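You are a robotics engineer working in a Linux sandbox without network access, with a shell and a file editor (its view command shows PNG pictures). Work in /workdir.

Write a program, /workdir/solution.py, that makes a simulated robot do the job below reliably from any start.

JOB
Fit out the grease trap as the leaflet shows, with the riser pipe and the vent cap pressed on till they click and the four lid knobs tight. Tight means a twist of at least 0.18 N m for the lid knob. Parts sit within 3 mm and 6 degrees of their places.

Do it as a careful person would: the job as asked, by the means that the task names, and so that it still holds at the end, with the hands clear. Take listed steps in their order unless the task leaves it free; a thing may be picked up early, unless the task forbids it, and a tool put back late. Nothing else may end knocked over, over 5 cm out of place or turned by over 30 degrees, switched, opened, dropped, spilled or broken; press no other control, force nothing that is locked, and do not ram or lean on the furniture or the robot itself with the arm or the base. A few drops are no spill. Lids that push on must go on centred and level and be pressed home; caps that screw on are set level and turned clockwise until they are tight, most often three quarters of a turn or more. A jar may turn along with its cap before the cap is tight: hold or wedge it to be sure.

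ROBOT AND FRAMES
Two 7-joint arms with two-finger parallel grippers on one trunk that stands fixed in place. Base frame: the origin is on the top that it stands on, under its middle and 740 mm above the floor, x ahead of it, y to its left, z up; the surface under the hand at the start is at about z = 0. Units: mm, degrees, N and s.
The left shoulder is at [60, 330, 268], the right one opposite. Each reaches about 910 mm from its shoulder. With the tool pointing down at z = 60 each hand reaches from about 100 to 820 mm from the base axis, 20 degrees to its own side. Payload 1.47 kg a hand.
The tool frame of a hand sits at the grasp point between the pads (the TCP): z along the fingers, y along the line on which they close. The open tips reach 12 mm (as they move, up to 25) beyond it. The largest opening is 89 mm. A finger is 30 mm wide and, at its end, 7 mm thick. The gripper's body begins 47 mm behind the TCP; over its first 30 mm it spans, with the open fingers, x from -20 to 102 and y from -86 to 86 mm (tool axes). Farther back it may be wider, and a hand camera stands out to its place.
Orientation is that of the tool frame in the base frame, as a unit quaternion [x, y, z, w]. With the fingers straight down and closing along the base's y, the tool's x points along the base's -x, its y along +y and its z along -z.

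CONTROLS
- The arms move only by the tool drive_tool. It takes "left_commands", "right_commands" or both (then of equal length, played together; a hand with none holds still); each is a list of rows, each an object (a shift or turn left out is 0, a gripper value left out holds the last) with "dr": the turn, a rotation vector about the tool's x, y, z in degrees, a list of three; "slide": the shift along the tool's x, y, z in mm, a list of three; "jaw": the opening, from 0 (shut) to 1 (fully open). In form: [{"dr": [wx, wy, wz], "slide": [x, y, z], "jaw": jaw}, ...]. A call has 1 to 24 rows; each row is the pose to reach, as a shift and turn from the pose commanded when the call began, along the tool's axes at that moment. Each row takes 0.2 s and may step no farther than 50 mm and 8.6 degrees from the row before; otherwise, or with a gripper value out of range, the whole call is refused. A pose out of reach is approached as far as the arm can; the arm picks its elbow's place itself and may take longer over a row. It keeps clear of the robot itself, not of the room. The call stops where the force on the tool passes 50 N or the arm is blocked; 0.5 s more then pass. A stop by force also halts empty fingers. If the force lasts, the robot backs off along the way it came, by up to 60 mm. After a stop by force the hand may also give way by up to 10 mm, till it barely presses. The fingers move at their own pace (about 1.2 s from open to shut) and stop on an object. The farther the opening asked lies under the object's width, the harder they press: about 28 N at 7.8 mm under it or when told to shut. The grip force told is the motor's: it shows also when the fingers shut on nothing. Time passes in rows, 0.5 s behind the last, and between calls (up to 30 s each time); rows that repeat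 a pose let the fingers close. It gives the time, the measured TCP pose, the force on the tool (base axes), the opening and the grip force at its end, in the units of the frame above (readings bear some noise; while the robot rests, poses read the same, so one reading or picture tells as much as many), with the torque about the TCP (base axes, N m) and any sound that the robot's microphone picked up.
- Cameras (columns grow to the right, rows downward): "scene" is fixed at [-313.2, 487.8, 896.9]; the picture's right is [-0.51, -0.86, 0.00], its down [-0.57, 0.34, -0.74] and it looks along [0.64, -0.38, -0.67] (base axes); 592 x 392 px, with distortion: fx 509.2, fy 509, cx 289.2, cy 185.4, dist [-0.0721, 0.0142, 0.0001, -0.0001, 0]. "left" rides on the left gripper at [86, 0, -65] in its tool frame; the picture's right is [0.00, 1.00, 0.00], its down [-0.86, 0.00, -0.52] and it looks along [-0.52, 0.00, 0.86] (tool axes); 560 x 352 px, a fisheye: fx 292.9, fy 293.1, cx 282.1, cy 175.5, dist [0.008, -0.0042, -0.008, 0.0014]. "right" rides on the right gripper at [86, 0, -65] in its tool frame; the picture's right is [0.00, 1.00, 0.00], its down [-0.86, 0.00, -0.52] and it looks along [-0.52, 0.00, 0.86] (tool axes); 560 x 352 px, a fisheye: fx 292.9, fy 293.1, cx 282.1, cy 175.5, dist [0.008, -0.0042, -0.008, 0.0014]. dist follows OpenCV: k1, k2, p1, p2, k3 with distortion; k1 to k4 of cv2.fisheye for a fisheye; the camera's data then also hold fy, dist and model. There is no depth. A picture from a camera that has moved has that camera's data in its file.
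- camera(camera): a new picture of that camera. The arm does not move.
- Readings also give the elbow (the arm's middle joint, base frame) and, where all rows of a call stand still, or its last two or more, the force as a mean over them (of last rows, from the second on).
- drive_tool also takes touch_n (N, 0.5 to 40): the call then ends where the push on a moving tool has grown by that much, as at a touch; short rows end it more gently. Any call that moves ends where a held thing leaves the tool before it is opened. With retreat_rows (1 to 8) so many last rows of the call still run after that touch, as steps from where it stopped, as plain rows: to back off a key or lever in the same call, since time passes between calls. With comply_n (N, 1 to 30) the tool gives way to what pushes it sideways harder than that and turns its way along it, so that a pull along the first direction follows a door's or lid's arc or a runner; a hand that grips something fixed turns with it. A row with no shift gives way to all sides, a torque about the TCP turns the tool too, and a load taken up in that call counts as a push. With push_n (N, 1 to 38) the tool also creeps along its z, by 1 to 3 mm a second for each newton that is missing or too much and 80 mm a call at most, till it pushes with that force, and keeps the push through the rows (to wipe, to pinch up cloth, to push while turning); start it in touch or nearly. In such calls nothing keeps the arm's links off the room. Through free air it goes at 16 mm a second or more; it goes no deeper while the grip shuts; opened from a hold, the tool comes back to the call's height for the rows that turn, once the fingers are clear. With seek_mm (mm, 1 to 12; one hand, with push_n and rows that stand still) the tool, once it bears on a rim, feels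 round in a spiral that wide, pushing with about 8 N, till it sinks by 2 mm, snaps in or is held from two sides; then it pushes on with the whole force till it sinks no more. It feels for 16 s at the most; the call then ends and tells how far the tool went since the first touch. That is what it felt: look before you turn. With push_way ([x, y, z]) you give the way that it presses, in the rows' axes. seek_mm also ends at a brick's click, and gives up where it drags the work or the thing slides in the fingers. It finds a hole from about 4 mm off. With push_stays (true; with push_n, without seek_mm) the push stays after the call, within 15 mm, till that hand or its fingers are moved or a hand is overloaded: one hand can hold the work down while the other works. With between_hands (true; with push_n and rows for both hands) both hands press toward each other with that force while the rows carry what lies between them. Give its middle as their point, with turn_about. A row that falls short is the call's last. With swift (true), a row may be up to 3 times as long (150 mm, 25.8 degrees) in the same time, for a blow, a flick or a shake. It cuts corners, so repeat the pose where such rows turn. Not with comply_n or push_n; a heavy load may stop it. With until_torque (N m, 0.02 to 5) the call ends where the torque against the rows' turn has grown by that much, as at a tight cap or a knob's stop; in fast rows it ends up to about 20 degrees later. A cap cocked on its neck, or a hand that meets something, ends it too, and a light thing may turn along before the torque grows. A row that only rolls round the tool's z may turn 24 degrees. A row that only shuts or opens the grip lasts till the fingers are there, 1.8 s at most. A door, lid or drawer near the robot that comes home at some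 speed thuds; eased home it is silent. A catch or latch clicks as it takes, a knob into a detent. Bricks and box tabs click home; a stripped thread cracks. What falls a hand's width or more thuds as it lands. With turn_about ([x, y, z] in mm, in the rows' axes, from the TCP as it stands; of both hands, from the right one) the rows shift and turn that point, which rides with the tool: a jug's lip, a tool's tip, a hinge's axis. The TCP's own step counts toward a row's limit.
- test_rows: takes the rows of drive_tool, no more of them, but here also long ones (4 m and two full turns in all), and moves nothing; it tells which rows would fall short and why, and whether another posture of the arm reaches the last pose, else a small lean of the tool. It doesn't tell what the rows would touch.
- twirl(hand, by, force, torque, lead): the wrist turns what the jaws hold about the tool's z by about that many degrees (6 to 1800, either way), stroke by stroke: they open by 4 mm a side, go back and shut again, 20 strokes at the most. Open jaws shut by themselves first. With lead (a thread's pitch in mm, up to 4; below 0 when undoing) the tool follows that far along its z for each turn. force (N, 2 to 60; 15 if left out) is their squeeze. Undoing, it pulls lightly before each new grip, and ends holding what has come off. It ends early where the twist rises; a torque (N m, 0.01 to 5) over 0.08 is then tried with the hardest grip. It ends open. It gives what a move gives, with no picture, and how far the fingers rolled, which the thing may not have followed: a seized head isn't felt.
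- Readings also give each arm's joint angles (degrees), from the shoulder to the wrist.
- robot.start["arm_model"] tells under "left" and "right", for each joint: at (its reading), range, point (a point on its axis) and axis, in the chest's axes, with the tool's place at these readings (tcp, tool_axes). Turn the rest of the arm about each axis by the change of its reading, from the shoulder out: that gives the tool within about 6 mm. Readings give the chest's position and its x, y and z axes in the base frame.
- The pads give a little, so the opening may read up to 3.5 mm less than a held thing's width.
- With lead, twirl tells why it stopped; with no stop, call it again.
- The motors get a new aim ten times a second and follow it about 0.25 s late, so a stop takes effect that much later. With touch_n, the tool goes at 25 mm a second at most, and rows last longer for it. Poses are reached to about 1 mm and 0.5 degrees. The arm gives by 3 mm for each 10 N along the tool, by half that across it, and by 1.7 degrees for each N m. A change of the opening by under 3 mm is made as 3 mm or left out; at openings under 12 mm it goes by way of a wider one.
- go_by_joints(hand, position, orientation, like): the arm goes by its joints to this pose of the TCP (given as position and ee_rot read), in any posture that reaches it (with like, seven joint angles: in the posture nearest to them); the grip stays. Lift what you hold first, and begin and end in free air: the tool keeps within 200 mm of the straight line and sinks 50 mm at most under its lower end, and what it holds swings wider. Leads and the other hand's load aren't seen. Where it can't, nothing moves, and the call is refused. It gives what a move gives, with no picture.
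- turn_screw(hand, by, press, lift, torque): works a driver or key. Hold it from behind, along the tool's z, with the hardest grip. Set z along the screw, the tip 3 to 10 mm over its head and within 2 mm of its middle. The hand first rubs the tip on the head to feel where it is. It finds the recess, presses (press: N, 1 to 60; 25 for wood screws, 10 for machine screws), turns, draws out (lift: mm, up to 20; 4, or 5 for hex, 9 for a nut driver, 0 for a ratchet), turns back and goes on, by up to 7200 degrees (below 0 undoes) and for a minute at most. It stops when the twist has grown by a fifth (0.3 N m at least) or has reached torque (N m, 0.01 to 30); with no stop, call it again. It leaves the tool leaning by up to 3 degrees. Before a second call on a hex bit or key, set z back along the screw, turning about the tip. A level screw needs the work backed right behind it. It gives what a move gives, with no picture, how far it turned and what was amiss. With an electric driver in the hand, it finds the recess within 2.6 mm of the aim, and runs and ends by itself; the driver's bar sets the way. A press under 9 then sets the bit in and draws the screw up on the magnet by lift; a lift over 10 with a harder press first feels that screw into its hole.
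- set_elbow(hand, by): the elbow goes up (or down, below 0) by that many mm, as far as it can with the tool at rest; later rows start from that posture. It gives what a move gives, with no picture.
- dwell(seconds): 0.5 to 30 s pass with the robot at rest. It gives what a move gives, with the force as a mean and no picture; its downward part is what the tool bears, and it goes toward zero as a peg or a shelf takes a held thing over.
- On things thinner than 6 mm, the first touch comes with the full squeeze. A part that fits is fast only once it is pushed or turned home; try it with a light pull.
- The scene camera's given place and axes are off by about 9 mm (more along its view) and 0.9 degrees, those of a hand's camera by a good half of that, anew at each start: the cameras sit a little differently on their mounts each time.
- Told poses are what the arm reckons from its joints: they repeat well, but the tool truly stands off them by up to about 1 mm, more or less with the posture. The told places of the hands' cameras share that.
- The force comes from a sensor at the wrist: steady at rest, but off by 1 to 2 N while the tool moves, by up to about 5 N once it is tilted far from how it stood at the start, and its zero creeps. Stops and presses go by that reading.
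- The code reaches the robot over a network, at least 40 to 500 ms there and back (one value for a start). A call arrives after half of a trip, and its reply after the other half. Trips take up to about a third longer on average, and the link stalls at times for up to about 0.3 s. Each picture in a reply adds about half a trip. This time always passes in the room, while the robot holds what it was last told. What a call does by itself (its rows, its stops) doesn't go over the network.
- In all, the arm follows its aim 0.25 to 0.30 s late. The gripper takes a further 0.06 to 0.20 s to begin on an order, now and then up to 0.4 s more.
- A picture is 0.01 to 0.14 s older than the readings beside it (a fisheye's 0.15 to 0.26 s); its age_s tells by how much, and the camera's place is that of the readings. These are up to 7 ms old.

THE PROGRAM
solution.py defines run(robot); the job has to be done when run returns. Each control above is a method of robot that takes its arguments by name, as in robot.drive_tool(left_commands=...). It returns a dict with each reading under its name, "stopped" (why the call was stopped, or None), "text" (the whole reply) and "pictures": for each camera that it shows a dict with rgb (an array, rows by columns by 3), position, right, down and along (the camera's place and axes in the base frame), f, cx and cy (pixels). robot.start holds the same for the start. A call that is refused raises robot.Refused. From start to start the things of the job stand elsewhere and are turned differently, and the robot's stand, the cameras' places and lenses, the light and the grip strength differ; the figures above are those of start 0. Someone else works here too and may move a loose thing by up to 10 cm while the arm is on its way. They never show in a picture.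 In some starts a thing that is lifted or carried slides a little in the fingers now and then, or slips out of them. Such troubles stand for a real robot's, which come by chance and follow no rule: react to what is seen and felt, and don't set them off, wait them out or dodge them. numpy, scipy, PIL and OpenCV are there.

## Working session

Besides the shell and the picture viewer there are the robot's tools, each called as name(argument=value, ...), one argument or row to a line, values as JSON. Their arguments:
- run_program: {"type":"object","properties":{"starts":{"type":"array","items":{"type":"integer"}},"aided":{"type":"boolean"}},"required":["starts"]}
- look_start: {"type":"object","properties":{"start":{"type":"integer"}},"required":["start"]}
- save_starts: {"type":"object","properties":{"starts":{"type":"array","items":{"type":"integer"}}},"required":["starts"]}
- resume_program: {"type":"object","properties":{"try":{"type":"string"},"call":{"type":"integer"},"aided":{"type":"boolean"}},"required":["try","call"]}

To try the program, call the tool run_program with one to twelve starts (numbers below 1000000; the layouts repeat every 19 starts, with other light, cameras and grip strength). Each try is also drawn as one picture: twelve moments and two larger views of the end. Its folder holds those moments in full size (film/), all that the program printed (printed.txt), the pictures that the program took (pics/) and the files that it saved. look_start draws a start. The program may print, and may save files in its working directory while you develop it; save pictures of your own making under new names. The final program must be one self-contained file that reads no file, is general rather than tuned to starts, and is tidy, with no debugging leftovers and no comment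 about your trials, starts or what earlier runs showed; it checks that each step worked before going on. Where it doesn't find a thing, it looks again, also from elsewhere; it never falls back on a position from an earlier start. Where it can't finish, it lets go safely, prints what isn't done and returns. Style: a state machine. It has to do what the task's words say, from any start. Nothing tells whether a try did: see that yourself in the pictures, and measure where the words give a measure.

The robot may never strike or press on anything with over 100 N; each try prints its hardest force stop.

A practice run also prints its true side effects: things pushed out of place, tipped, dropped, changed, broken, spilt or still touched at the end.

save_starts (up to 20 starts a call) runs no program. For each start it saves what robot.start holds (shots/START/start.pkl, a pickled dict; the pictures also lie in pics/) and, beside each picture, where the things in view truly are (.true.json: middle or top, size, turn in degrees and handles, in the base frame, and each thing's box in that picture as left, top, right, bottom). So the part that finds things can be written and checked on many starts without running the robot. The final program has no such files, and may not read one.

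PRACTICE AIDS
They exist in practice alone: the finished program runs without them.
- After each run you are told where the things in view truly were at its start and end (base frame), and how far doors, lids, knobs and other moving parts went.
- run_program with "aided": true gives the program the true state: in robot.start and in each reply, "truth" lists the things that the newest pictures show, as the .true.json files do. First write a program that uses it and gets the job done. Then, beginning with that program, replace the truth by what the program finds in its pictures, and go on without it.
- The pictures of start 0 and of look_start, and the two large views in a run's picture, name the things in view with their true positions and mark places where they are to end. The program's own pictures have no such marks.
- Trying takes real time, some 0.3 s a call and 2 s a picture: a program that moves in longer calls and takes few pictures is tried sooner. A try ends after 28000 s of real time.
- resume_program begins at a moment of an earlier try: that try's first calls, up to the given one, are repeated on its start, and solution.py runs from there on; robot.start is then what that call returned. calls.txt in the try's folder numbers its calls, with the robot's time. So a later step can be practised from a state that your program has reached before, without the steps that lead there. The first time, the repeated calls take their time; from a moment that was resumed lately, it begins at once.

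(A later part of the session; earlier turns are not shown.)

```bash
cd /workdir; cat src/g_find.py src/h_scene.py src/i_hand.py
```

```text
# ---------------------------------------------------------------------------
# Finding things
# ---------------------------------------------------------------------------

CELL = 3.0
VIVID = ("red", "yellow", "blue")


@dataclass
class Sign:
    """How a thing in one attitude shows from above: a patch of colour at some height."""
    colour: str
    height: float
    half: tuple                     # half the patch's length and width, or its radius
    attitudes: list                 # the thing's poses that give this patch, seen from its middle on the ground


def round_attitudes(length, radius, count=8):
    return [np.eye(4), on_side(length, length / 2, 180)] + turned(on_side(length, radius), count)


def roughly(*attitudes):
    return [turn(z=yaw) @ T for T in attitudes for yaw in (0, -4, 4, -8, 8)]


SIGNS = {
    "tank": [Sign("grey", RIM, (135, 96), [np.eye(4)])],
    "closed tank": [Sign("grey", RIM + LID_THICKNESS, (135, 96), [np.eye(4)])],
    "lid": [Sign("grey", 17, (135, 96), [shift(z=10), np.eye(4)])],
    "leaflet": [Sign("paper", 0, (45, 210), turned(shift(x=-45), 2))],
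    "inlet baffle": [Sign("red", 98, (7, 27), roughly(np.eye(4))),
                     Sign("red", 9, (9, 27), roughly(*turned(on_side(2 * 94, 6.1, 87.2), 2)))],
    "outlet baffle": [Sign("blue", 94, (7, 27), roughly(np.eye(4))),
                      Sign("blue", 9, (9, 27), roughly(*turned(on_side(2 * 90, 6.1, 87.1), 2)))],
    "basket": [Sign("yellow", 60, (34, 64), roughly(np.eye(4), *turned(on_side(70, 33), 2)))],
    "riser": [Sign("grey", 20, (27, 20), turned(on_side(52, 19.3), 2)),
              Sign("grey", 45, (21,), [np.eye(4), on_side(52, 26, 180)])],
    "knob": [Sign("black", 14, (15,), round_attitudes(20, 13.5))],
    "cap": [Sign("blue", 12, (16,), round_attitudes(19, 15))],
}


def overhead(views, masks, colours, z):
    """The mean share of the colours on the plane at height z, and how well each cell was seen."""
    grid = plane_grid(z, CELL)
    total, weight = np.zeros((2,) + grid.shape[:2], np.float32)
    for view, mask in zip(views, masks):
        eye = view.eye[:3, 3]
        near = np.hypot(grid[..., 0] - eye[0], grid[..., 1] - eye[1]) < 2.3 * (eye[2] - z)
        if not near.any():
            continue
        window = tuple(slice(k.min(), k.max() + 1) for k in np.nonzero(near))
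        pixels = view.project(grid[window])
        seen = ramp(sample(mask, pixels), 0.8, 1) * ramp(unit(eye - grid[window])[..., 2], 0.4, 0.8)
        seen *= view.camera.covers(pixels)
        total[window] += seen * sample(sum(view.share(colour) for colour in colours), pixels)
        weight[window] += seen
    return total / (weight + 1e-3), np.minimum(weight, 1)


def best_run(values):
    """The slice with the largest sum."""
    sums = np.r_[0, np.cumsum(values)]
    end = np.argmax(sums - np.minimum.accumulate(sums))
    return slice(np.argmin(sums[:end + 1]), end)


def patch_kernels(half, yaw, border):
    """The inside of a patch and a border around it, on the overhead grid."""
    n = int((np.linalg.norm(half) + 1.5 * border + 3) / CELL)
    cells = np.stack(np.mgrid[-n:n + 1, -n:n + 1, 0:1], axis=-1)[:, :, 0] * CELL
    shape = cylinder(half[0], (-999, 999)) if len(half) == 1 else box(*half, 999).moved(turn(z=yaw))
    distance = shape.distance(cells)
    inside = ramp(distance, 1, -2) * (distance > -2 * border)
    around = ramp(distance, 0, 3) * (distance < border + 2)
    return [(kernel / kernel.sum()).astype(np.float32) for kernel in (inside, around)]


def spot(sign, views, masks, ground, region, count):
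    """The likeliest places of a sign, as pairs of a score and the pose of the patch's middle on the ground."""
    share, seen = overhead(views, masks, [sign.colour], ground + sign.height)
    small = max(sign.half) < 40
    yaws = [0] if len(sign.half) == 1 else np.arange(0, 180, 10 if small else 4)
    scores = []
    for yaw in yaws:
        inside, around = ([cv2.filter2D(image, -1, kernel, borderType=cv2.BORDER_CONSTANT) for image in (share * seen, seen)]
                          for kernel in patch_kernels(sign.half, yaw, 8 if small else 14))
        scores.append(inside[0] / np.maximum(inside[1], 0.6) - (around[0] + 0.02) / (around[1] + 0.04))
    best, which = np.max(scores, axis=0) * region, np.argmax(scores, axis=0)
    grid, places = plane_grid(ground, CELL), []
    while len(places) < count and best.max() > 0.25:
        cell = np.unravel_index(best.argmax(), best.shape)
        places.append((float(best[cell]), flat(*grid[cell], yaws[which[cell]])))
        best[np.linalg.norm(grid - grid[cell], axis=-1) < 1.7 * max(sign.half)] = 0
    return places


def view_worth(model, T, view, others):
    """Grows with how many of the model's edges the view shows, and how large."""
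    pixels = view.project(apply(T, model.outline(T, view, others)[:, :3])).astype(np.float32)
    return len(pixels) * np.sqrt(cv2.contourArea(cv2.convexHull(pixels))) if len(pixels) > 2 else 0.0


def best_views(model, T, views, others, count):
    worth = [view_worth(model, T, view, others) for view in views]
    return [views[k] for k in np.argsort(worth)[::-1][:count] if worth[k] > 0.25 * max(worth)]


def match(model, guesses, views, others, freedom):
    """Fits each guess; gives the pairs of pose and support, the best first."""
    def ranked(poses, reaches):
        fits = [fit_pose(model, T, views, freedom, reaches, others) for T in poses]
        if model.name in ("knob", "cap"):
            fits = [(T, support * (0.6 if end_evidence(model, T, views, others) < 0 else 1)) for T, support in fits]
        return sorted(fits, key=lambda fit: -fit[1])

    return ranked([T for T, _ in ranked(guesses, (7, 4))[:4]], (3, 2, 2))


END_FOR_END = shift(z=52) @ turn(y=180)
HALF_TURN = turn(z=180)


def mark_evidence(model, T, views, others):
    """Positive where the model's marks show as at T, negative where they show as with it turned half round."""
    evidence = 0.0
    for view, (marks, colour), (sign, P) in itertools.product(views, model.marks, ((1, T), (-1, T @ HALF_TURN))):
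        points = apply(P, marks)
        points = points[view.sees(points, others) & view.sees(points, moved(model.solids, P), -1.0)]
        if len(points) > 3:
            evidence += 2 * sign * float(sample(view.share(colour), view.project(points)[None]).mean())
    return evidence


def end_evidence(model, T, views, others):
    """Positive where a knob shows its brass insert at the top of T, or a cap its hollow at the foot; negative if reversed."""
    barrel, evidence = model.barrels[0].moved(T), 0.0
    for view in views:
        facing = 90 - angle_between(view.eye[:3, 3] - barrel.frame[:3, 3], T[:3, 2])
        rings = [ring(radius, np.sign(facing) * barrel.half[2])[:, :3] for radius in (3, 4.5, 6, 9.5, 13.2)]
        points = apply(barrel.frame, rings)
        if abs(facing) > 25 and view.sees(points.reshape(-1, 3), others).mean() > 0.9:
            tones = sample(view.tones, view.project(points))
            brass = np.ptp(np.percentile(tones[:4] @ (1, 1, -2), (30, 92))) - 0.27
            smooth = 0.25 - np.mean(tones[4] - tones[3])
            evidence += np.sign(facing) * np.clip(10 * (brass if model.name == "knob" else smooth), -1, 2)
    return evidence


def socket_evidence(T, views, others):
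    """Positive where the riser's wide socket lies at the foot of T, negative where it lies at the top.

    The socket shows by its width and by the thin line of its step."""
    widths, lines = [], []
    for view in views:
        eye = apply(inv(T), view.eye[:3, 3])
        if not 27 < angle_between(eye - (0, 0, 26), UP) < 153:
            continue
        swell = []
        for zone in ((2, 14), (38, 50)):
            edges = flanks(cylinder(19.2, zone), eye, 1.0)
            points, outward = apply(T, edges[:, :3]), unit(edges[:, :3] * (1, 1, 0)) @ T[:3, :3].T
            found, normal, strength = search_edges(view, view.tones, placed(T, edges), 4)
            pixels = view.project(points)
            offset = np.sum((found - pixels) * normal, axis=1) / np.sum((view.project(points + outward) - pixels) * normal, axis=1)
            offset[~view.sees(points, others) | (strength < 0.15)] = np.nan
            swell.append([np.nanmedian(side) if np.isfinite(side).sum() > 4 else np.nan for side in offset.reshape(2, -1)])
        widths.append(np.clip(np.sum(np.subtract(*swell)) / 2, -1, 1))
        contrast = []
        for z in (16, 36):
            arc = ring(19.2, z, count=90)[:, :3]
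            arc = arc[(np.sum(unit(arc * (1, 1, 0)) * unit(eye - arc), axis=1) > 0.25) & view.sees(apply(T, arc), others)]
            if len(arc) < 10:
                break
            strips = apply(T, arc[:, None] + np.arange(-4, 4.1, 0.25)[:, None] * UP)
            profile = sample(view.tones, view.project(strips)).mean(axis=(0, 2))
            contrast.append(np.abs(2 * profile[6:-6] - profile[:-12] - profile[12:]).max())
        if len(contrast) == 2:
            lines.append(np.clip((contrast[0] - contrast[1]) / 0.08, -1, 1))
    return float(np.nansum(widths) + np.sum(lines))


# ---------------------------------------------------------------------------
# Finding a thing that has fallen and may lie any way
# ---------------------------------------------------------------------------

def sweep(model, attitudes, shifts, views, others, count=10):
    """The poses, out of all the attitudes at all the shifts, along whose outlines the views show most edges."""
    scores = np.zeros((len(attitudes), len(shifts)))
    for view in views:
        down, right = np.gradient(view.tones.mean(axis=-1))
        grain = np.dstack([down ** 2 - right ** 2, -2 * right * down]) / (right ** 2 + down ** 2 + 0.04 ** 2)[..., None]
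        grain = cv2.GaussianBlur(grain, (0, 0), 1.2) * view.clear_pixels(others, apply(attitudes[0], model.middle)[2])[..., None]
        for score, T in zip(scores, attitudes):
            edges = placed(T, model.edges_toward(apply(inv(T), view.eye[:3, 3])))[::2]
            pixels = view.project(edges[:, :3] + shifts[:, None])
            u, v = unit(view.project(edges[:, :3] + edges[:, 3:] + shifts[:, None]) - pixels).transpose(2, 0, 1)
            score += np.sum(sample(grain, pixels) * np.dstack([u * u - v * v, 2 * u * v]), axis=2).mean(axis=1)
    poses = []
    for _ in range(count):
        attitude, place = np.unravel_index(scores.argmax(), scores.shape)
        poses.append(pose(shifts[place]) @ attitudes[attitude])
        scores[:, np.linalg.norm(shifts - shifts[place], axis=1) < 9] = -np.inf
    return poses


def colour_clouds(colour, views, others, region, count):
    """Clouds of points over the region that have the colour in the views that see them, the largest first."""
    grid = plane_grid(0, CELL)[::2, ::2] + np.arange(3, 200, 2 * CELL)[:, None, None, None] * UP
    inside = np.broadcast_to(region[::2, ::2], grid.shape[:3]).copy()
    points, shares = grid[inside], []
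    for view in views:
        pixels = view.project(points)
        column, row = np.clip(pixels, 0, view.camera.size - 1).round().astype(int).T
        shares.append(view.camera.covers(pixels) & (cv2.blur(view.share(colour), (3, 3))[row, column] > 0.4))
    kept = np.sum(shares, axis=0) > 1
    seen = np.array([view.sees(points[kept], others) for view in views])
    votes = (np.array(shares)[:, kept] & seen).sum(axis=0)
    apart = np.min([solid.distance(points[kept]) for solid in others], axis=0) > 2
    kept[kept] = apart & (votes > 1) & (votes > 0.75 * seen.sum(axis=0))
    inside[inside] = kept
    labels, _ = ndimage.label(inside, np.ones((3, 3, 3)))
    sizes = np.bincount(labels[inside], minlength=1)
    return [grid[labels == label] for label in np.argsort(-sizes)[:count] if sizes[label] > 5]


WAYS = ring(1, 0, count=16)[:, :2]


def extent(view, colour, cloud):
    """How far the patch of colour that shows the cloud reaches in each of the ways, or None without such a patch."""
    labels, _ = ndimage.label(cv2.blur(view.share(colour), (3, 3)) > 0.4)
    column, row = view.project(cloud[view.sees(cloud)]).round().astype(int).T
    hits = np.bincount(labels[row, column], minlength=1)
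    hits[0] = 0
    pixels = np.argwhere((hits > 0.1 * len(cloud))[np.minimum(labels, len(hits) - 1)] & (labels < len(hits)))
    return (pixels[:, ::-1] @ WAYS.T).max(axis=0) if len(pixels) else None


def fill_patches(model, T, patches, others):
    """Moves the model from T until its painted part fills the patches, pairs of a view and an extent.

    Gives the pose and the mean miss in pixels."""
    points = np.vstack([solid.skin(8 if solid.round else 200) for solid in model.solids[:model.painted]])
    for _ in range(8):
        frame = pose(apply(T, points).mean(axis=0))
        trials = np.array([apply(frame @ twist(six) @ inv(frame) @ T, points) for six in np.vstack([np.zeros(6), np.eye(6)])])
        misses = []
        for view, reach in patches:
            spread = view.project(trials) @ WAYS.T
            miss = spread.max(axis=1) - reach
            misses.append(miss * ((miss[0] < 0) | view.sees(trials[0], others)[spread[0].argmax(axis=0)]))
        misses = np.hstack(misses)
        J = (misses[1:] - misses[0]).T
        weighted = J.T / np.hypot(1, misses[0] / 3)
        T = frame @ twist(-np.linalg.solve(weighted @ J + 0.3 * np.eye(6), weighted @ misses[0])) @ inv(frame) @ T
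    return T, np.abs(misses[0]).mean()


def handle_poses(cloud):
    """Poses of the lid, if a cloud of dark points has the shape of its handle."""
    centre = cloud.mean(axis=0)
    _, spread, (along, *_) = np.linalg.svd((cloud - centre) / np.sqrt(len(cloud)), full_matrices=False)
    if not (19 < spread[0] < 35 and spread[1] < 15):
        return []
    handle = flat(*centre, heading(along)) @ turn(y=angle_between(along, UP) - 90)
    poses = [handle @ turn(x=roll) @ shift(z=-29) for roll in range(-84, 85, 4)]
    return [T for T in poses if apply(T, MODELS["lid"].skin)[:, 2].min() > -15]


def tumbled_poses(model, cloud, views, others):
    """Poses in which the model would fill a cloud of its colour."""
    colour, centre = SIGNS[model.name][0].colour, cloud.mean(axis=0)
    patches = [patch for patch in ((view, extent(view, colour, cloud)) for view in views) if patch[1] is not None]
    if len(patches) < 2:
        return []
    if model.barrels:
        attitudes = [pose(rotation=T[:3, :3]) for sign in SIGNS[model.name] for T in sign.attitudes]
    else:
        length = np.linalg.svd(cloud - centre, full_matrices=False)[2][0]
        along = pose(rotation=Rotation.align_vectors([length], [(0, 1, 0)])[0].as_matrix())
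        attitudes = [along @ turn(y=roll) for roll in range(0, 360, 10)]
    middle = (model.paint.min(axis=0) + model.paint.max(axis=0)) / 2
    fits = [fill_patches(model, pose(centre) @ T @ pose(-middle), patches, others) for T in attitudes]
    fits = [fit for fit in fits if apply(fit[0], model.skin)[:, 2].min() > -15]
    return [T for T, miss in fits if miss < min(6, 1.5 * min(fit[1] for fit in fits) + 0.5)]


# ---------------------------------------------------------------------------
# What is known of the table
# ---------------------------------------------------------------------------

BOARD_TOP = 8.0
STAND = ([cylinder(radius, z, 60, y) for y in (-330, 330) for radius, z in ((50, (0, 330)), (64, (0, 12)))]
         + [cylinder(48, (0, 85)), box((-100, 75), 30, (80, 110)), cylinder(17, (0, 900), -42)])
STOCK = {"tank": 1, "lid": 1, "leaflet": 1, "inlet baffle": 1, "outlet baffle": 1, "basket": 1, "riser": 1, "knob": 4, "cap": 1}


@dataclass(eq=False)
class Thing:
    model: Model
    pose: np.ndarray = None         # None while its place isn't known
    seat: np.ndarray = None         # its pose in the tank's frame, once it is in its place
    done: bool = False
    certainty: float = 0.0          # the evidence that it lies that way round and not the other
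    lost: bool = False              # it has fallen, and its pose only tells where to look first

    @property
    def name(self):
        return self.model.name

    @property
    def part(self):
        return PARTS[self.name]

    @property
    def colour(self):
        return SIGNS[self.name][0].colour

    @property
    def centre(self):
        return apply(self.pose, self.model.middle)

    @property
    def solids(self):
        return moved(self.model.solids, self.pose)


def patches(mask, least_area, top):
    """Boxes of the given height over the larger patches of an overhead mask."""
    labels, count = ndimage.label(ndimage.binary_opening(mask, iterations=2))
    grid, found = plane_grid(0, CELL), []
    for label in range(1, count + 1):
        cells = grid[labels == label][:, :2]
        if len(cells) * CELL ** 2 > least_area:
            (x, y), (length, width), yaw = cv2.minAreaRect(cells.astype(np.float32))
            found.append(box(length / 2 + CELL / 2, width / 2 + CELL / 2, (0, top)).moved(flat(x, y, 0, yaw)))
    return found


class Scene:
    def __init__(self):
        self.things = [Thing(MODELS[name]) for name, count in STOCK.items() for _ in range(count)]
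        self.tank = self.things[0]
        self.boards, self.racks = [], []
        self.clutter = [box((-60, 720), 960, (0, 135)), box((470, 720), 960, (0, 275))]     # until the table is surveyed
        self.table = self.bare = np.zeros(plane_grid(0, CELL).shape[:2], bool)

    def named(self, name):
        return [thing for thing in self.things if thing.name == name]

    def solids(self, without=()):
        known = [thing for thing in self.things if thing.pose is not None and thing not in without]
        return STAND + self.racks + [solid for thing in known for solid in thing.solids]

    def obstacles(self, without=()):
        return self.solids(without) + self.clutter + ([] if self.tank.pose is None else moved(RAILS, self.tank.pose))

    def inland(self, points):
        """How far the points lie from the table's edge."""
        cells = plane_grid(0, CELL)[self.table][:, :2]
        return np.minimum(points[..., :2] - cells.min(axis=0), cells.max(axis=0) - points[..., :2]).min(axis=-1)

    def ground(self, point):
        if self.tank.pose is not None and box(122, 72, 999).moved(self.tank.pose).distance(point) < 0:
            return FLOOR
        on_board = any(board.distance(np.r_[point[:2], 1]) < 0 for board in self.boards)
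        return BOARD_TOP if on_board else 0.0

    def depth(self, thing, T):
        """How far a part would reach into the ground at T."""
        foot = min(apply(T, thing.model.skin), key=lambda point: point[2])
        return max(0.0, self.ground(foot) - foot[2]) * (thing.name in PARTS)

    def close_tank(self):
        """From here on the tank, its lid and what is under the lid count as one thing."""
        self.tank.model = MODELS["closed tank"]
        self.things = [thing for thing in self.things if thing.seat is None]

    def put(self, thing, T):
        """Notes a thing's pose; what sits in the tank goes with the tank."""
        thing.pose = T
        for other in self.things if thing is self.tank else ():
            if other.seat is not None:
                other.pose = T @ other.seat

    def neighbours(self, thing):
        """The loose parts around a thing, the nearest first."""
        apart = {other: clearance(apply(other.pose, other.model.skin), thing.solids, 140) for other in self.things
                 if other is not thing and other.name in PARTS and other.pose is not None and other.seat is None}
        return sorted((other for other in apart if apart[other] < 140), key=apart.get)

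    def free_seats(self, thing):
        taken = [other.seat[:2, 3] for other in self.named(thing.name) if other.seat is not None and other is not thing]
        return [seat for seat in thing.part.seats if all(np.linalg.norm(seat[:2, 3] - xy) > 20 for xy in taken)]

    def map_table(self, views):
        """Finds the table's extent, its bare wood, the green boards and any cloth on it."""
        masks = [view.clear_pixels(STAND) for view in views]
        grid = plane_grid(0, CELL)
        share, seen = overhead(views, masks, ["wood", "green", "orange"], 0)
        evidence = (share - 0.45) * seen
        across = best_run(evidence[(grid[:, 0, 0] > -30) & (grid[:, 0, 0] < 220)].sum(axis=0))
        self.table = np.zeros(share.shape, bool)
        self.table[best_run(evidence[:, across].sum(axis=1)), across] = True
        shares = {colour: cv2.blur(overhead(views, masks, [colour], z)[0], (3, 3)) * self.table
                  for colour, z in (("wood", 0), ("green", BOARD_TOP), ("orange", 30))}
        self.bare = shares["wood"] + shares["green"] > 0.35
        self.boards = patches(shares["green"] > 0.4, 3000, BOARD_TOP)
        self.clutter = patches(shares["orange"] > 0.4, 2500, 90)

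    def free_spots(self, thing, count=50):
        """Level places with room around the thing; the near, roomy ones far from the table's edge come first."""
        grid = plane_grid(0, CELL)[::4, ::4]
        room = (ndimage.distance_transform_edt(self.bare) * CELL)[::4, ::4] + 30
        for solid in self.obstacles([thing]):
            room = np.minimum(room, np.min([solid.distance(grid + z * UP) for z in (4, 60, 115)], axis=0))
        for board in self.boards:
            outside = Solid(board.frame, board.half + 999 * UP).distance(grid)
            room, grid[outside < 0, 2] = np.minimum(room, np.abs(outside)), BOARD_TOP
        size, inland = thing.model.radius, self.inland(grid)
        worth = np.minimum(room - size, 50) + 0.3 * np.minimum(inland, 280) - 0.3 * np.linalg.norm(grid - thing.centre, axis=-1)
        worth[(room < size + 10) | (inland < max(110, size + 30)) | (grid[..., 0] < 130)] = -np.inf
        spots = []
        while len(spots) < count and np.isfinite(worth.max()):
            spots.append(grid[np.unravel_index(worth.argmax(), worth.shape)])
            worth[np.linalg.norm(grid - spots[-1], axis=-1) < 55] = -np.inf
        return spots


# ---------------------------------------------------------------------------
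# Driving one hand
# ---------------------------------------------------------------------------

OUT_OF_REACH = "the pose is out of reach"


class Setback(Exception):
    """A step went wrong in a way that a fresh look and a new plan may mend."""


class NoWay(Setback):
    """A hand can't get to a pose."""


class TankMoved(Setback):
    """The tank has to be found anew."""


class Bump(TankMoved):
    """A hand has run into something, which may have moved."""


class Hand:
    def __init__(self, robot, name):
        self.robot, self.name = robot, name
        self.arm = Arm(robot.start, name)
        self.camera = Camera(robot.start["pictures"][name])
        self.parked = False
        self.load = None            # the thing in the fingers
        self.load_pose = None       # its pose in the tool's frame
        self.clicks = 0             # how many clicks its calls have heard
        self.trail = []             # the postures through which it came, the latest first
        self.read(robot.start)
        self.aim = self.tool        # the pose last commanded, from which rows count
        self.arrival = self.tool    # the pose in free air from which it went down

    def read(self, reply):
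        def reading(key):
            return np.array(reply[f"{self.name}_{key}"], float)

        self.tool = pose(reading("position"), Rotation.from_quat(reading("ee_rot")).as_matrix())
        self.joints, self.opening = reading("joint angles"), float(reading("opening"))
        self.force, self.moment = reading("ft_force"), reading("moment")
        self.stopped = reply.get("stopped") or ""
        self.clicks += any(sound in str(reply.get("heard")) for sound in ("snap", "click"))

    @property
    def load_solids(self):
        return moved(self.load.model.solids, self.load_pose) if self.load else []

    def skin(self, step):
        return hand_skin(self.opening, step, (self.load.model, self.load_pose) if self.load else None)

    def drive(self, rows, **options):
        self.read(self.robot.drive_tool(**{f"{self.name}_commands": rows}, **options))
        if self.stopped or "push_n" in options:
            self.aim = self.tool
        else:
            self.aim = self.aim @ twist([*rows[-1].get("slide", (0, 0, 0)), *rows[-1].get("dr", (0, 0, 0))])

    def move(self, goal, step=35.0, **options):
        """Goes straight to goal; tells whether it got there."""
        for _ in range(2):
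            start = self.aim
            slide, dr = (inv(start) @ goal)[:3, 3], rotvec(inv(start) @ goal)
            count = int(np.clip(np.ceil(max(np.linalg.norm(slide) / step, np.linalg.norm(dr) / 6)), 1, 24))
            self.drive([{"slide": list(slide * k / count), "dr": list(dr * k / count)} for k in range(1, count + 1)], **options)
            if self.stopped:
                share = np.clip((inv(start) @ self.tool)[:3, 3] @ slide / (slide @ slide + 1e-9), 0, 1)
                on_line = start @ twist(share * np.r_[slide, dr])
                self.aim = on_line if self.is_at(on_line) else self.tool
                return False
            if self.is_at(goal):
                return True
            self.aim = self.tool
        self.stopped = OUT_OF_REACH
        return False

    def is_at(self, T):
        return np.linalg.norm(self.tool[:3, 3] - T[:3, 3]) < 2.5

    def push_down(self, force, rows=5, way=(0, 0, 0), **options):
        """Presses downward for so many rows, and meanwhile goes along way."""
        slides = np.linspace(np.zeros(3), np.dot(way, self.aim[:3, :3]), rows + 1)[1:]
        self.drive([{"slide": list(slide)} for slide in slides], push_n=force, push_way=list(-self.aim[2, :3]), **options)

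    def swing(self, goal, posture):
        reply = self.robot.go_by_joints(hand=self.name, position=list(goal[:3, 3]), like=list(posture),
                                        orientation=list(Rotation.from_matrix(goal[:3, :3]).as_quat()))
        self.trail = [self.joints, *self.trail[:3]]
        self.read(reply)
        self.aim = self.arrival = self.tool if self.stopped else goal

    def rise(self):
        """Goes straight up to the height at which it arrived; where the arm can't, it draws back along the fingers."""
        for _ in range(3):
            height = self.arrival[2, 3] - self.aim[2, 3]
            if height < 3 or self.move(raised(self.aim, height)):
                return
            if self.stopped != OUT_OF_REACH:
                raise Setback(f"the {self.name} hand was stopped on its way up: {self.stopped}")
            if self.arrival[2, 3] - self.aim[2, 3] < 30:
                break
            self.move(self.aim @ shift(z=-20), 10, touch_n=6)
        self.arrival = self.tool

    def twirl(self, **options):
        """Tells whether the turning ended at the twist asked for."""
        self.read(self.robot.twirl(hand=self.name, **options))
        self.aim = self.tool
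        return "torque" in self.stopped

    def open_to(self, opening):
        if abs(opening - self.opening) > 1.5 or opening == 0:
            self.drive([{"jaw": float(np.clip(opening / FULL_OPENING, 0, 1))}])

    def rest(self):
        self.read(self.robot.dwell(seconds=0.5))

    def look(self):
        self.rest()
        rgb = self.robot.camera(camera=self.name)["pictures"][self.name]["rgb"]
        return View(self.camera, rgb, self.tool, self.opening, self.load_solids)
```

```bash
cd /workdir; cat src/j_plan.py src/k_move.py
```

```text
# ---------------------------------------------------------------------------
# Planning: grips, vantage points and routes that keep clear
# ---------------------------------------------------------------------------

CRUISE = (185.0, 160.0, 142.0)      # heights at which the hand's or its load's lowest point travels
LINK_RADIUS = 56.0
LEAST_GAP, ROUTE_GAP = 2.5, 22.0
MOST_STRAIN = 6.5
PICK_MARGINS, PLACE_MARGINS = (19, 9), (11, 7)      # how much wider than a part the fingers open, the best choice first
# The room that the robot keeps free around its own stand.
KEPT_FREE = [cylinder(radius, z, x, y) for y in (-330, 330) for radius, z, x in (
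    (64, (30, 230), 60), (62, (90, 165), 68), (67, (33, 95), 76), (59, (24, 33), 76), (53, (15, 24), 76))]
KEPT_FREE += [cylinder(63, (0, 100)), box((-115, 90), 45, (65, 125))]


@lru_cache(maxsize=None)
def gripper_skin(opening, step):
    return skin(fingers(opening) + PALM, step)


def hand_skin(opening, step, load=None):
    """Points on the gripper and on its load, a pair of a model and its pose in the tool's frame."""
    points = gripper_skin(round(opening), step)
    return points if load is None else np.vstack([points, apply(load[1], load[0].skin)])


def lowest(tool, points):
    return (points @ tool[2, :3]).min() + tool[2, 3]


def from_stand(point):
    return np.hypot(point[0] - 60, abs(point[1]) - 330)


def is_cramped(tool):
    return from_stand(tool[:3, 3]) < 130


def backed(tool):
    """Where the fingers come straight down to; askew or by a stand, they go on from there along their length."""
    return tool @ shift(z=-28 * (abs(tool[2, 1]) > 0.07 or is_cramped(tool)))


def forearm(joint_points):
    """Points along the arm from the elbow to the flange."""
    elbow, wrist, flange = (joint_points[..., k, :] for k in (3, 4, 6))
    return np.concatenate([np.linspace(elbow, wrist, 7), np.linspace(wrist, flange, 4)])


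@dataclass
class Reach:
    """A tool pose near the work, with the pose straight above it at which the hand arrives."""
    tool: np.ndarray
    above: np.ndarray
    posture: np.ndarray
    opening: float
    cost: float


@dataclass
class Transfer:
    thing: Thing
    hand: "Hand"
    grip: Grip
    pick: Reach
    place: Reach
    seat: np.ndarray = None         # None where the part is only set down, to be taken anew
    release: float = 0.0

    @property
    def goal(self):
        return self.place.tool @ inv(self.grip.tool)

    @property
    def cost(self):
        return self.grip.cost + self.pick.cost + self.place.cost + 0.5 * self.hand.parked


class Planner:
    def __init__(self, scene, hands):
        self.scene, self.hands = scene, hands
        self.refused = []           # pairs of a hand and a pose that it would not go to
        self.strokes = []           # pairs of a part's place and the way in which it was dragged from there

    def obstacles(self, hand, without=(), idle_parked=True):
        other, = (other for other in self.hands if other is not hand)
        q = REST if idle_parked else other.joints
        tool, points, _ = (values[0] for values in other.arm.forward(q))
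        links = [rod(points[a], points[b], LINK_RADIUS + 12) for a, b in ((0, 3), (3, 4))]
        links += [rod(points[4], apply(tool, (0, 0, 25)), 110), cylinder(LINK_RADIUS + 12, (170, 420), *points[0, :2])]
        return self.scene.obstacles(without) + KEPT_FREE + links

    def was_refused(self, hand, T):
        near = [other for who, other in self.refused if who is hand and np.linalg.norm(T[:3, 3] - other[:3, 3]) < 50]
        return len(near) > 2 or any(np.linalg.norm(rotvec(inv(T) @ other)) < 35 for other in near)

    def posture(self, hand, q, poses, obstacles):
        """The posture in which the arm ends when it goes from q through the poses, and the strain on the way."""
        path = [q]
        for T in poses:
            (q,), (reached,) = hand.arm.solve(T, q)
            if not reached or not hand.arm.allowed(q):
                return None, np.inf
            path.append(q)
        links = forearm(hand.arm.forward(np.array(path))[1])
        if min(clearance(links, obstacles, 99), links[..., 2].min()) < LINK_RADIUS + 8:
            return None, np.inf
        return q, max(hand.arm.strain(step) for step in path)

    def gap(self, tool, openings, obstacles):
        """The gripper's least distance from the obstacles on its way straight down to tool."""
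        points = apply(tool, np.vstack([hand_skin(opening, 8) for opening in openings]))
        is_tip = (points - tool[:3, 3]) @ tool[:3, 2] > -20
        tips, body = (min(part[:, 2].min(), clearance(part, self.scene.boards, 30)) for part in (points[is_tip], points[~is_tip]))
        gap = min(clearance(points, obstacles, 20), 3 * tips - 1.5, body - 4)
        if gap > 0:
            coarse = apply(tool, hand_skin(openings[0], 16))
            back = (backed(tool) - tool)[:3, 3]
            ways = [back + z * UP for z in (0, 25, 55, 95, 140)]
            if back.any() and not is_cramped(tool):
                ways += [z * UP for z in (25, 55, 95, 140)]
            gap = clearance(np.array([coarse + way for way in ways]), obstacles, gap)
        return gap

    def best_reach(self, hand, tools, openings, obstacles, load=None):
        """The easiest of the tool poses to come straight down to, or None.

        openings lists the choices, the best first, as pairs of the opening on the way and the one that holds."""
        options = []
        for tool in tools:
            wrist = apply(tool, (0, 0, -246)) - hand.arm.shoulder
            if np.linalg.norm(wrist) > 730:
                continue
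            for rank, choice in enumerate(openings):
                gap = self.gap(tool, choice, obstacles)
                if gap > LEAST_GAP:
                    twisted = abs(wrap(bearing(tool) - heading(wrist)))
                    crowded = ramp(from_stand(apply(tool, NOMINAL_MOUNT[:3, 3])), 220, 140)
                    options.append((2 * rank + 14 / gap + 8 * abs(tool[2, 1]) + 3 * crowded, twisted / 200, tool, choice))
                    break
        found = []
        for cost, twisted, tool, choice in sorted(options, key=lambda option: option[0] + option[1]):
            if len(found) > 5 or any(reach.cost < cost + twisted + 0.3 for reach in found):
                break
            foot = backed(tool) if is_cramped(tool) else tool
            bottom = lowest(foot, hand_skin(choice[1], 16, load))
            heights = [raised(foot, max(cruise - bottom, 45)) for cruise in CRUISE]
            for low in hand.arm.postures(tool)[:3]:
                for level, above in enumerate(heights):
                    posture, strain = self.posture(hand, low, [above], obstacles)
                    if strain < MOST_STRAIN and not self.was_refused(hand, above):
                        found.append(Reach(tool, above, posture, choice[0], cost + twisted + strain + level))
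                        break
        return min(found, key=lambda reach: reach.cost, default=None)

    def hold(self, hand, thing, grip, poses, margins):
        """The best reach that holds the thing by grip at one of the poses, or None."""
        return self.best_reach(hand, holding(thing, grip, poses), [grip.openings(margin) for margin in margins],
                               self.obstacles(hand, [thing]), (thing.model, inv(grip.tool)))

    def transfer(self, thing, start, goals, known, leans=(-180, 180)):
        """The easiest way for one hand to bring the thing from start to one of the goals, or None.

        known keeps the reaches that have been worked out in the scene as it is."""
        def hold(hand, grip, poses, margins):
            key = hand, grip, margins, np.array(poses).tobytes()
            if key not in known:
                known[key] = self.hold(hand, thing, grip, poses, margins)
            return known[key]

        best = None
        for grip in sorted(thing.part.grips, key=lambda grip: grip.cost):
            if best and best.cost < grip.cost + 2.5:
                break
            from_above = any(abs(wrap(tilt(goal) + sign * grip.lean)) <= 95 for goal in goals for sign in (-1, 1))
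            if not from_above or not leans[0] <= grip.lean <= leans[1]:
                continue
            for hand in self.hands:
                ends = [([start], PICK_MARGINS), (goals, PLACE_MARGINS)]
                if all(hold(hand, grip, *end) for end in (ends if start is thing.pose else ends[::-1])):
                    option = Transfer(thing, hand, grip, *(hold(hand, grip, *end) for end in ends))
                    best = option if best is None or option.cost < best.cost else best
        return best

    def to_seat(self, thing, plan_for):
        """The first transfer that plan_for gives for the thing's free seats, with the seat noted, or None."""
        tank, seats = self.scene.tank.pose, self.scene.free_seats(thing)
        for release in thing.part.releases:
            plan = plan_for([tank @ raised(seat, thing.part.slack / 2 + release) for seat in seats])
            if plan:
                seat = min(seats, key=lambda seat: np.linalg.norm((tank @ seat - plan.goal)[:3, 3]))
                return replace(plan, seat=seat, release=release)
        return None

    def onward(self, plan, to_seat):
        """The plan made anew for the load as it now sits in the fingers: to a seat, a free spot, or back."""
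        hand, thing = plan.hand, plan.thing
        grip = replace(plan.grip, tool=inv(hand.load_pose))

        def plan_for(goals):
            place = self.hold(hand, thing, grip, goals, PLACE_MARGINS)
            return place and Transfer(thing, hand, grip, plan.pick, place)

        return (to_seat and self.to_seat(thing, plan_for)
                or plan_for([pose(spot) @ rest for spot in self.scene.free_spots(thing, 6) for rest in thing.part.rests[0]])
                or plan_for([plan.pick.tool @ inv(plan.grip.tool)]))

    def direct(self, thing, start, known):
        return self.to_seat(thing, lambda seats: self.transfer(thing, start, seats, known, thing.part.leans))

    def aside(self, thing, known, away_from=None):
        """A transfer to a free spot from which the thing can go on, or None."""
        rests = thing.part.rests
        spots = [pose(spot) for spot in self.scene.free_spots(thing)
                 if away_from is None or np.linalg.norm(spot - away_from.centre) > thing.model.radius + 200]
        for attitudes in rests:
            plans = []
            for spot, attitude in itertools.product(spots, attitudes):
                goal = spot @ attitude
                plan = self.transfer(thing, thing.pose, [goal], known)
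                if plan and (away_from or self.direct(thing, goal, known)
                             or attitudes is not rests[0] and self.transfer(thing, goal, [spot @ rests[0][0]], known)):
                    plans.append(plan)
                if len(plans) == 3:
                    break
            if plans:
                return min(plans, key=lambda plan: plan.cost + np.linalg.norm(plan.goal[:3, 3] - thing.centre) / 80)
        return None

    def next_transfer(self, thing):
        known = {}
        return self.direct(thing, thing.pose, known) or self.aside(thing, known)

    def in_the_way(self, thing, plan_for):
        """A loose part that has to go before plan_for finds a plan for the thing, or None."""
        poses = {other: other.pose for other in sorted(self.scene.neighbours(thing), key=lambda other: other.name in SLOT_X)}
        try:
            for other in poses:
                other.pose = None
                if plan_for(thing):
                    return other
            return None
        finally:
            for other, T in poses.items():
                other.pose = T

    def way_out(self, hand):
        """The least shift that brings the load and the fingers out from under whatever overhangs them."""
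        if is_cramped(hand.aim):
            return (backed(hand.aim) - hand.aim)[:3, 3]
        load, solids = apply(hand.aim @ hand.load_pose, hand.load.model.skin), self.scene.solids([hand.load])
        points = apply(hand.aim, hand.skin(12)) + 10 * UP
        for way in np.vstack([np.zeros(3)] + [ring(radius, 0, count=16)[:, :3] for radius in (20, 40, 70)]):
            if not any(solid.hides(load + way + 30 * UP, load[0] + 1e5 * UP, 3 if way.any() else -1.5).any() for solid in solids):
                if not way.any() or clearance(np.array([points + way / 2, points + way]), solids) > 0:
                    return way
        return np.zeros(3)

    def slides(self, thing):
        """Shifts that would bring a fallen thing more into the open, the best first: pairs of a slid and a rolled share."""
        solids = self.scene.obstacles([thing, *self.scene.named("knob"), *self.scene.named("cap")])
        body, handle = apply(thing.pose, thing.model.skin), apply(thing.pose, thing.model.paint)
        least = min(clearance(body, solids + self.scene.boards), 0) - 1
        tried = [way for place, way in self.strokes if np.linalg.norm(place - thing.centre) < 5]

        def worth(way):
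            above = np.array([handle + way + z * UP for z in (20, 60, 100)])
            gaps = [clearance(above, [solid], 150) for solid in solids + KEPT_FREE] + [self.scene.inland(handle + way).min()]
            grippable = any(self.gap(tool, grip.openings(PICK_MARGINS[-1]), solids) > LEAST_GAP + 0.7
                            for grip in thing.part.grips for tool in holding(thing, grip, [pose(way) @ thing.pose]))
            return grippable - np.sum(np.exp(-np.array(gaps) / 30))

        def is_open(way):
            return (all(angle_between(way, other) > 40 for other in tried)
                    and clearance(np.array([body + way / 2, body + way]), solids + self.scene.boards) > least)

        if is_rolling(thing):
            along, across = unit(thing.pose[:3, 2] * (1, 1, 0)), unit(np.cross(UP, thing.pose[:3, 2]))
            moves = [(slid * along, rolled * across) for slid in (0, -20, 20, -45, 45) for rolled in (0, -12, 12)][1:]
        else:
            moves = [(slid, np.zeros(3)) for length in (45, 22, 9) for slid in ring(length, 0, count=16)[:, :3]]
        moves = [(worth(slid + rolled), slid, rolled) for slid, rolled in moves if is_open(slid + rolled)]
        present = worth(np.zeros(3))
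        return [move[1:] for move in sorted(moves, key=lambda move: -move[0]) if move[0] > present + 0.06]

    def nudge(self, thing):
        """A hand, a reach that sets its shut fingers on the thing, and a stroke that draws it into the open; or None."""
        middle, sides = thing.model.middle, (0,) if thing.part.symmetry == ROUND else (0, -40, 40)
        points = apply(thing.pose, [middle + (0, y, z * middle[2]) for z in (0, -0.6, 0.6) for y in sides])
        points[:, 2] = apply(thing.pose, thing.model.skin)[:, 2].max() + 1
        for rolls, (slid, rolled) in itertools.product(((0,), (-25, 25)), self.slides(thing)[:6]):
            stroke = slid + 2 * rolled      # a part rolls half as far as the fingers go
            tools = [tool_pose(point - rolled / 2, yaw, lean) @ turn(x=roll)
                     @ shift(-13 * np.sign(lean), -6 * np.sign(roll), -tip_depth(0))
                     for point, yaw, lean, roll in itertools.product(points, range(0, 360, 30), (0, -25, 25), rolls)]
            solids = self.scene.obstacles([thing])
            tools = [tool for tool in tools if all(self.gap(T, (0,), solids) > LEAST_GAP for T in (tool, pose(stroke) @ tool))]
            for hand in self.hands:
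                obstacles = self.obstacles(hand, [thing])
                reach = self.best_reach(hand, tools, [(0, 0)], obstacles + moved(obstacles, pose(-stroke)))
                if reach:
                    return hand, reach, stroke
        return None

    def from_above(self, thing, point, openings):
        """A hand and a reach that bring the finger tips straight down on a point of a seated thing."""
        tip = apply(thing.pose, point) + tip_depth(openings[1]) * UP
        tools = [tool_pose(tip, bearing(self.scene.tank.pose) + yaw) for yaw in range(0, 360, 15)]
        options = [(hand, self.best_reach(hand, tools, [openings], self.obstacles(hand, [thing]))) for hand in self.hands]
        return min((option for option in options if option[1]), default=(None, None),
                   key=lambda option: option[1].cost + 1.5 * option[0].parked)

    def vantages(self, thing, hands, count, farther=0.0):
        """One of the hands, and poses for it with their postures, that show the thing well from several sides."""
        others, choices = self.scene.solids([thing]), []
        for hand in hands:
            points, obstacles = hand.skin(16), self.obstacles(hand)
            options = []
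            for yaw, pitch in itertools.product(range(0, 360, 30), (0, 18, -18)):
                tool = tool_pose((0, 0, 0), yaw, pitch)
                eye = tool @ hand.camera.mount
                way = eye[:3, :3] @ unit((0, -0.12, 1))
                needed = (CRUISE[-1] + 8 - lowest(tool, points) + eye[2, 3] - thing.centre[2]) / -way[2]
                tool[:3, 3] = thing.centre - way * (max(needed, 130 + 1.1 * thing.model.radius) + farther) - eye[:3, 3]
                if np.linalg.norm(apply(tool, (0, 0, -246)) - hand.arm.shoulder) < 720 and not self.was_refused(hand, tool):
                    view = View(hand.camera, None, tool, hand.opening)
                    worth = view_worth(thing.model, thing.pose, view, others)
                    options.append((worth * (1 if pitch == 0 else 0.8), tool, view.eye[:3, 3]))
            chosen = []
            for worth, tool, eye in sorted(options, key=lambda option: -option[0]):
                if worth == 0 or len(chosen) == count:
                    break
                if all(angle_between(eye - thing.centre, other[3] - thing.centre) > 33 for other in chosen):
                    if clearance(apply(tool, points), obstacles, 30) > 25:
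                        chosen += [(worth, tool, q, eye) for q in hand.arm.postures(tool)[:1]
                                   if self.posture(hand, q, [], obstacles)[1] < 2.5]
            choices.append((sum(option[0] for option in chosen) * (0.8 if hand.parked else 1), hand, chosen))
        _, hand, chosen = max(choices, key=lambda choice: choice[0])
        return hand, [option[1:3] for option in chosen]

    def has_room(self, hand, way):
        """Whether the hand and its load can go straight along way."""
        points, obstacles = apply(hand.aim, hand.skin(16)), self.obstacles(hand, [hand.load], idle_parked=False)
        swept = points + np.linspace(0, 1, 9)[:, None, None] * way
        return clearance(swept, obstacles) > np.clip(clearance(points, obstacles) - 4, 5, ROUTE_GAP)

    def routes(self, hand, goal):
        """Lists of postures that lead to the posture goal with the arm, the hand and its load clear."""
        obstacles = self.obstacles(hand, [hand.load], idle_parked=False)
        points, start = hand.skin(24), hand.joints

        def room(postures, solids):
            tools, joints, _ = hand.arm.forward(postures)
            least = clearance(forearm(joints), solids, LINK_RADIUS + 30) - LINK_RADIUS
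            for tool in tools:
                least = clearance(apply(tool, points), solids, least)
            return least

        def level(postures):
            return min(lowest(tool, points) for tool in hand.arm.forward(postures)[0])

        def is_free(postures):
            return bool(level(postures) > floor and room(postures, far) > ROUTE_GAP and room(postures, near) > tight)

        def is_clear(a, b):
            path = np.linspace(a, b, int(np.abs(b - a).max() / 3) + 2)
            return is_free(path[::5]) and is_free(path)

        # Only what the two ends already lie close to may be passed more closely.
        near, far = [], []
        for solid in obstacles:
            (near if room([start, goal], [solid]) < ROUTE_GAP + 4 else far).append(solid)
        tight = min(ROUTE_GAP, room([start, goal], near) - 4)
        floor = min(CRUISE[-1] - 8, level([start, goal]) - 4)
        if is_clear(start, goal):
            yield [goal]
        vias = hand.arm.waypoints(start, goal)
        height = hand.arm.forward(vias)[0][:, 2, 3] * bool(hand.load)
        onward, outward = [], []
        for via in vias[np.argsort(np.abs(vias - start).sum(axis=1) + np.abs(vias - goal).sum(axis=1) + height)]:
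            if is_free([via]):
                reached, leads_on = is_clear(start, via), is_clear(via, goal)
                if reached and leads_on:
                    yield [via, goal]
                outward += [via] * reached
                onward += [via] * leads_on
        back = [hand.trail[:count] for count in range(1, len(hand.trail) + 1)]
        beginnings = [[via] for via in outward[:20]] + [way for way in back if all(map(is_clear, [start, *way], way))]
        for beginning, via in itertools.product(beginnings, onward[:20]):
            if is_clear(beginning[-1], via):
                yield [*beginning, via, goal]


def is_rolling(thing):
    return thing.part.symmetry == ROUND and abs(thing.pose[2, 2]) < 0.3


def holding(thing, grip, poses):
    """The tool poses from above that hold the thing by grip at one of the poses."""
    count = thing.part.symmetry
    tools = [levelled(thing, T) @ turn(z=360 * k / count) @ grip.tool for T in poses for k in range(count)]
    return [tool for tool in tools if tool[2, 2] <= 0.1 and (abs(tool[2, 1]) < 0.3 or count != ROUND)]


def levelled(thing, T):
    """A round thing's pose, rolled about its axis so that its y is level."""
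    if thing.part.symmetry != ROUND or abs(T[2, 2]) > 0.999:
        return T
    y = unit(np.cross(UP, T[:3, 2]))
    return pose(T[:3, 3], np.column_stack([np.cross(y, T[:3, 2]), y, T[:3, 2]]))


class Mover:
    """Takes the hands through free air; only one is out at a time."""

    def __init__(self, planner):
        self.planner, self.hands = planner, planner.hands

    def go(self, hand, goal, posture):
        for other in self.hands:
            if other is not hand:
                self.park(other)
        hand.parked = False
        self.travel(hand, goal, posture)

    def park(self, hand):
        if not hand.parked:
            self.travel(hand, hand.arm.rest_pose, REST)
            hand.parked = True

    def travel(self, hand, goal, posture):
        """Goes by the joints, and by another route where the robot refuses one."""
        hand.rise()
        tried = 0
        for _ in range(4):
            route = next(itertools.islice(self.planner.routes(hand, posture), tried, None), None)
            if route and self.follow(hand, route, goal):
                return
            tried = 0 if self.unfold(hand) else tried + 1
        self.planner.refused.append((hand, goal))
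        raise NoWay(f"there is no clear way for the {hand.name} hand")

    def unfold(self, hand):
        """Takes a hand that is drawn in close to the robot straight ahead into the open; tells whether it did."""
        way = np.array([150.0, 0, 0])
        if hand.joints[3] < 135 or hand.tool[0, 3] > 220 or not self.planner.has_room(hand, way):
            return False
        hand.move(pose(way) @ hand.aim, 25)
        trace('unfolded', hand, (hand.stopped, hand.joints.round()))
        hand.arrival = hand.tool
        if hand.stopped not in ("", OUT_OF_REACH):
            raise Setback(f"the {hand.name} hand was stopped on its way: {hand.stopped}")
        return True

    def follow(self, hand, route, goal):
        legs = [q for a, b in zip([hand.joints, *route], route) for q in hand.arm.legs(a, b)]
        for q in legs:
            try:
                hand.swing(goal if q is legs[-1] else hand.arm.forward(q)[0][0], q)
            except hand.robot.Refused:
                trace('refused', hand, (hand.joints.round(), np.round(q)))
                return False
            if "force" in hand.stopped or "blocked" in hand.stopped:
                self.planner.refused.append((hand, goal))
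                hand.arrival = raised(hand.tool, 60)
                raise Bump(f"the {hand.name} hand ran into something: {hand.stopped}")
            if hand.stopped:
                raise Setback(f"the {hand.name} hand was stopped on its way: {hand.stopped}")
        return True
```

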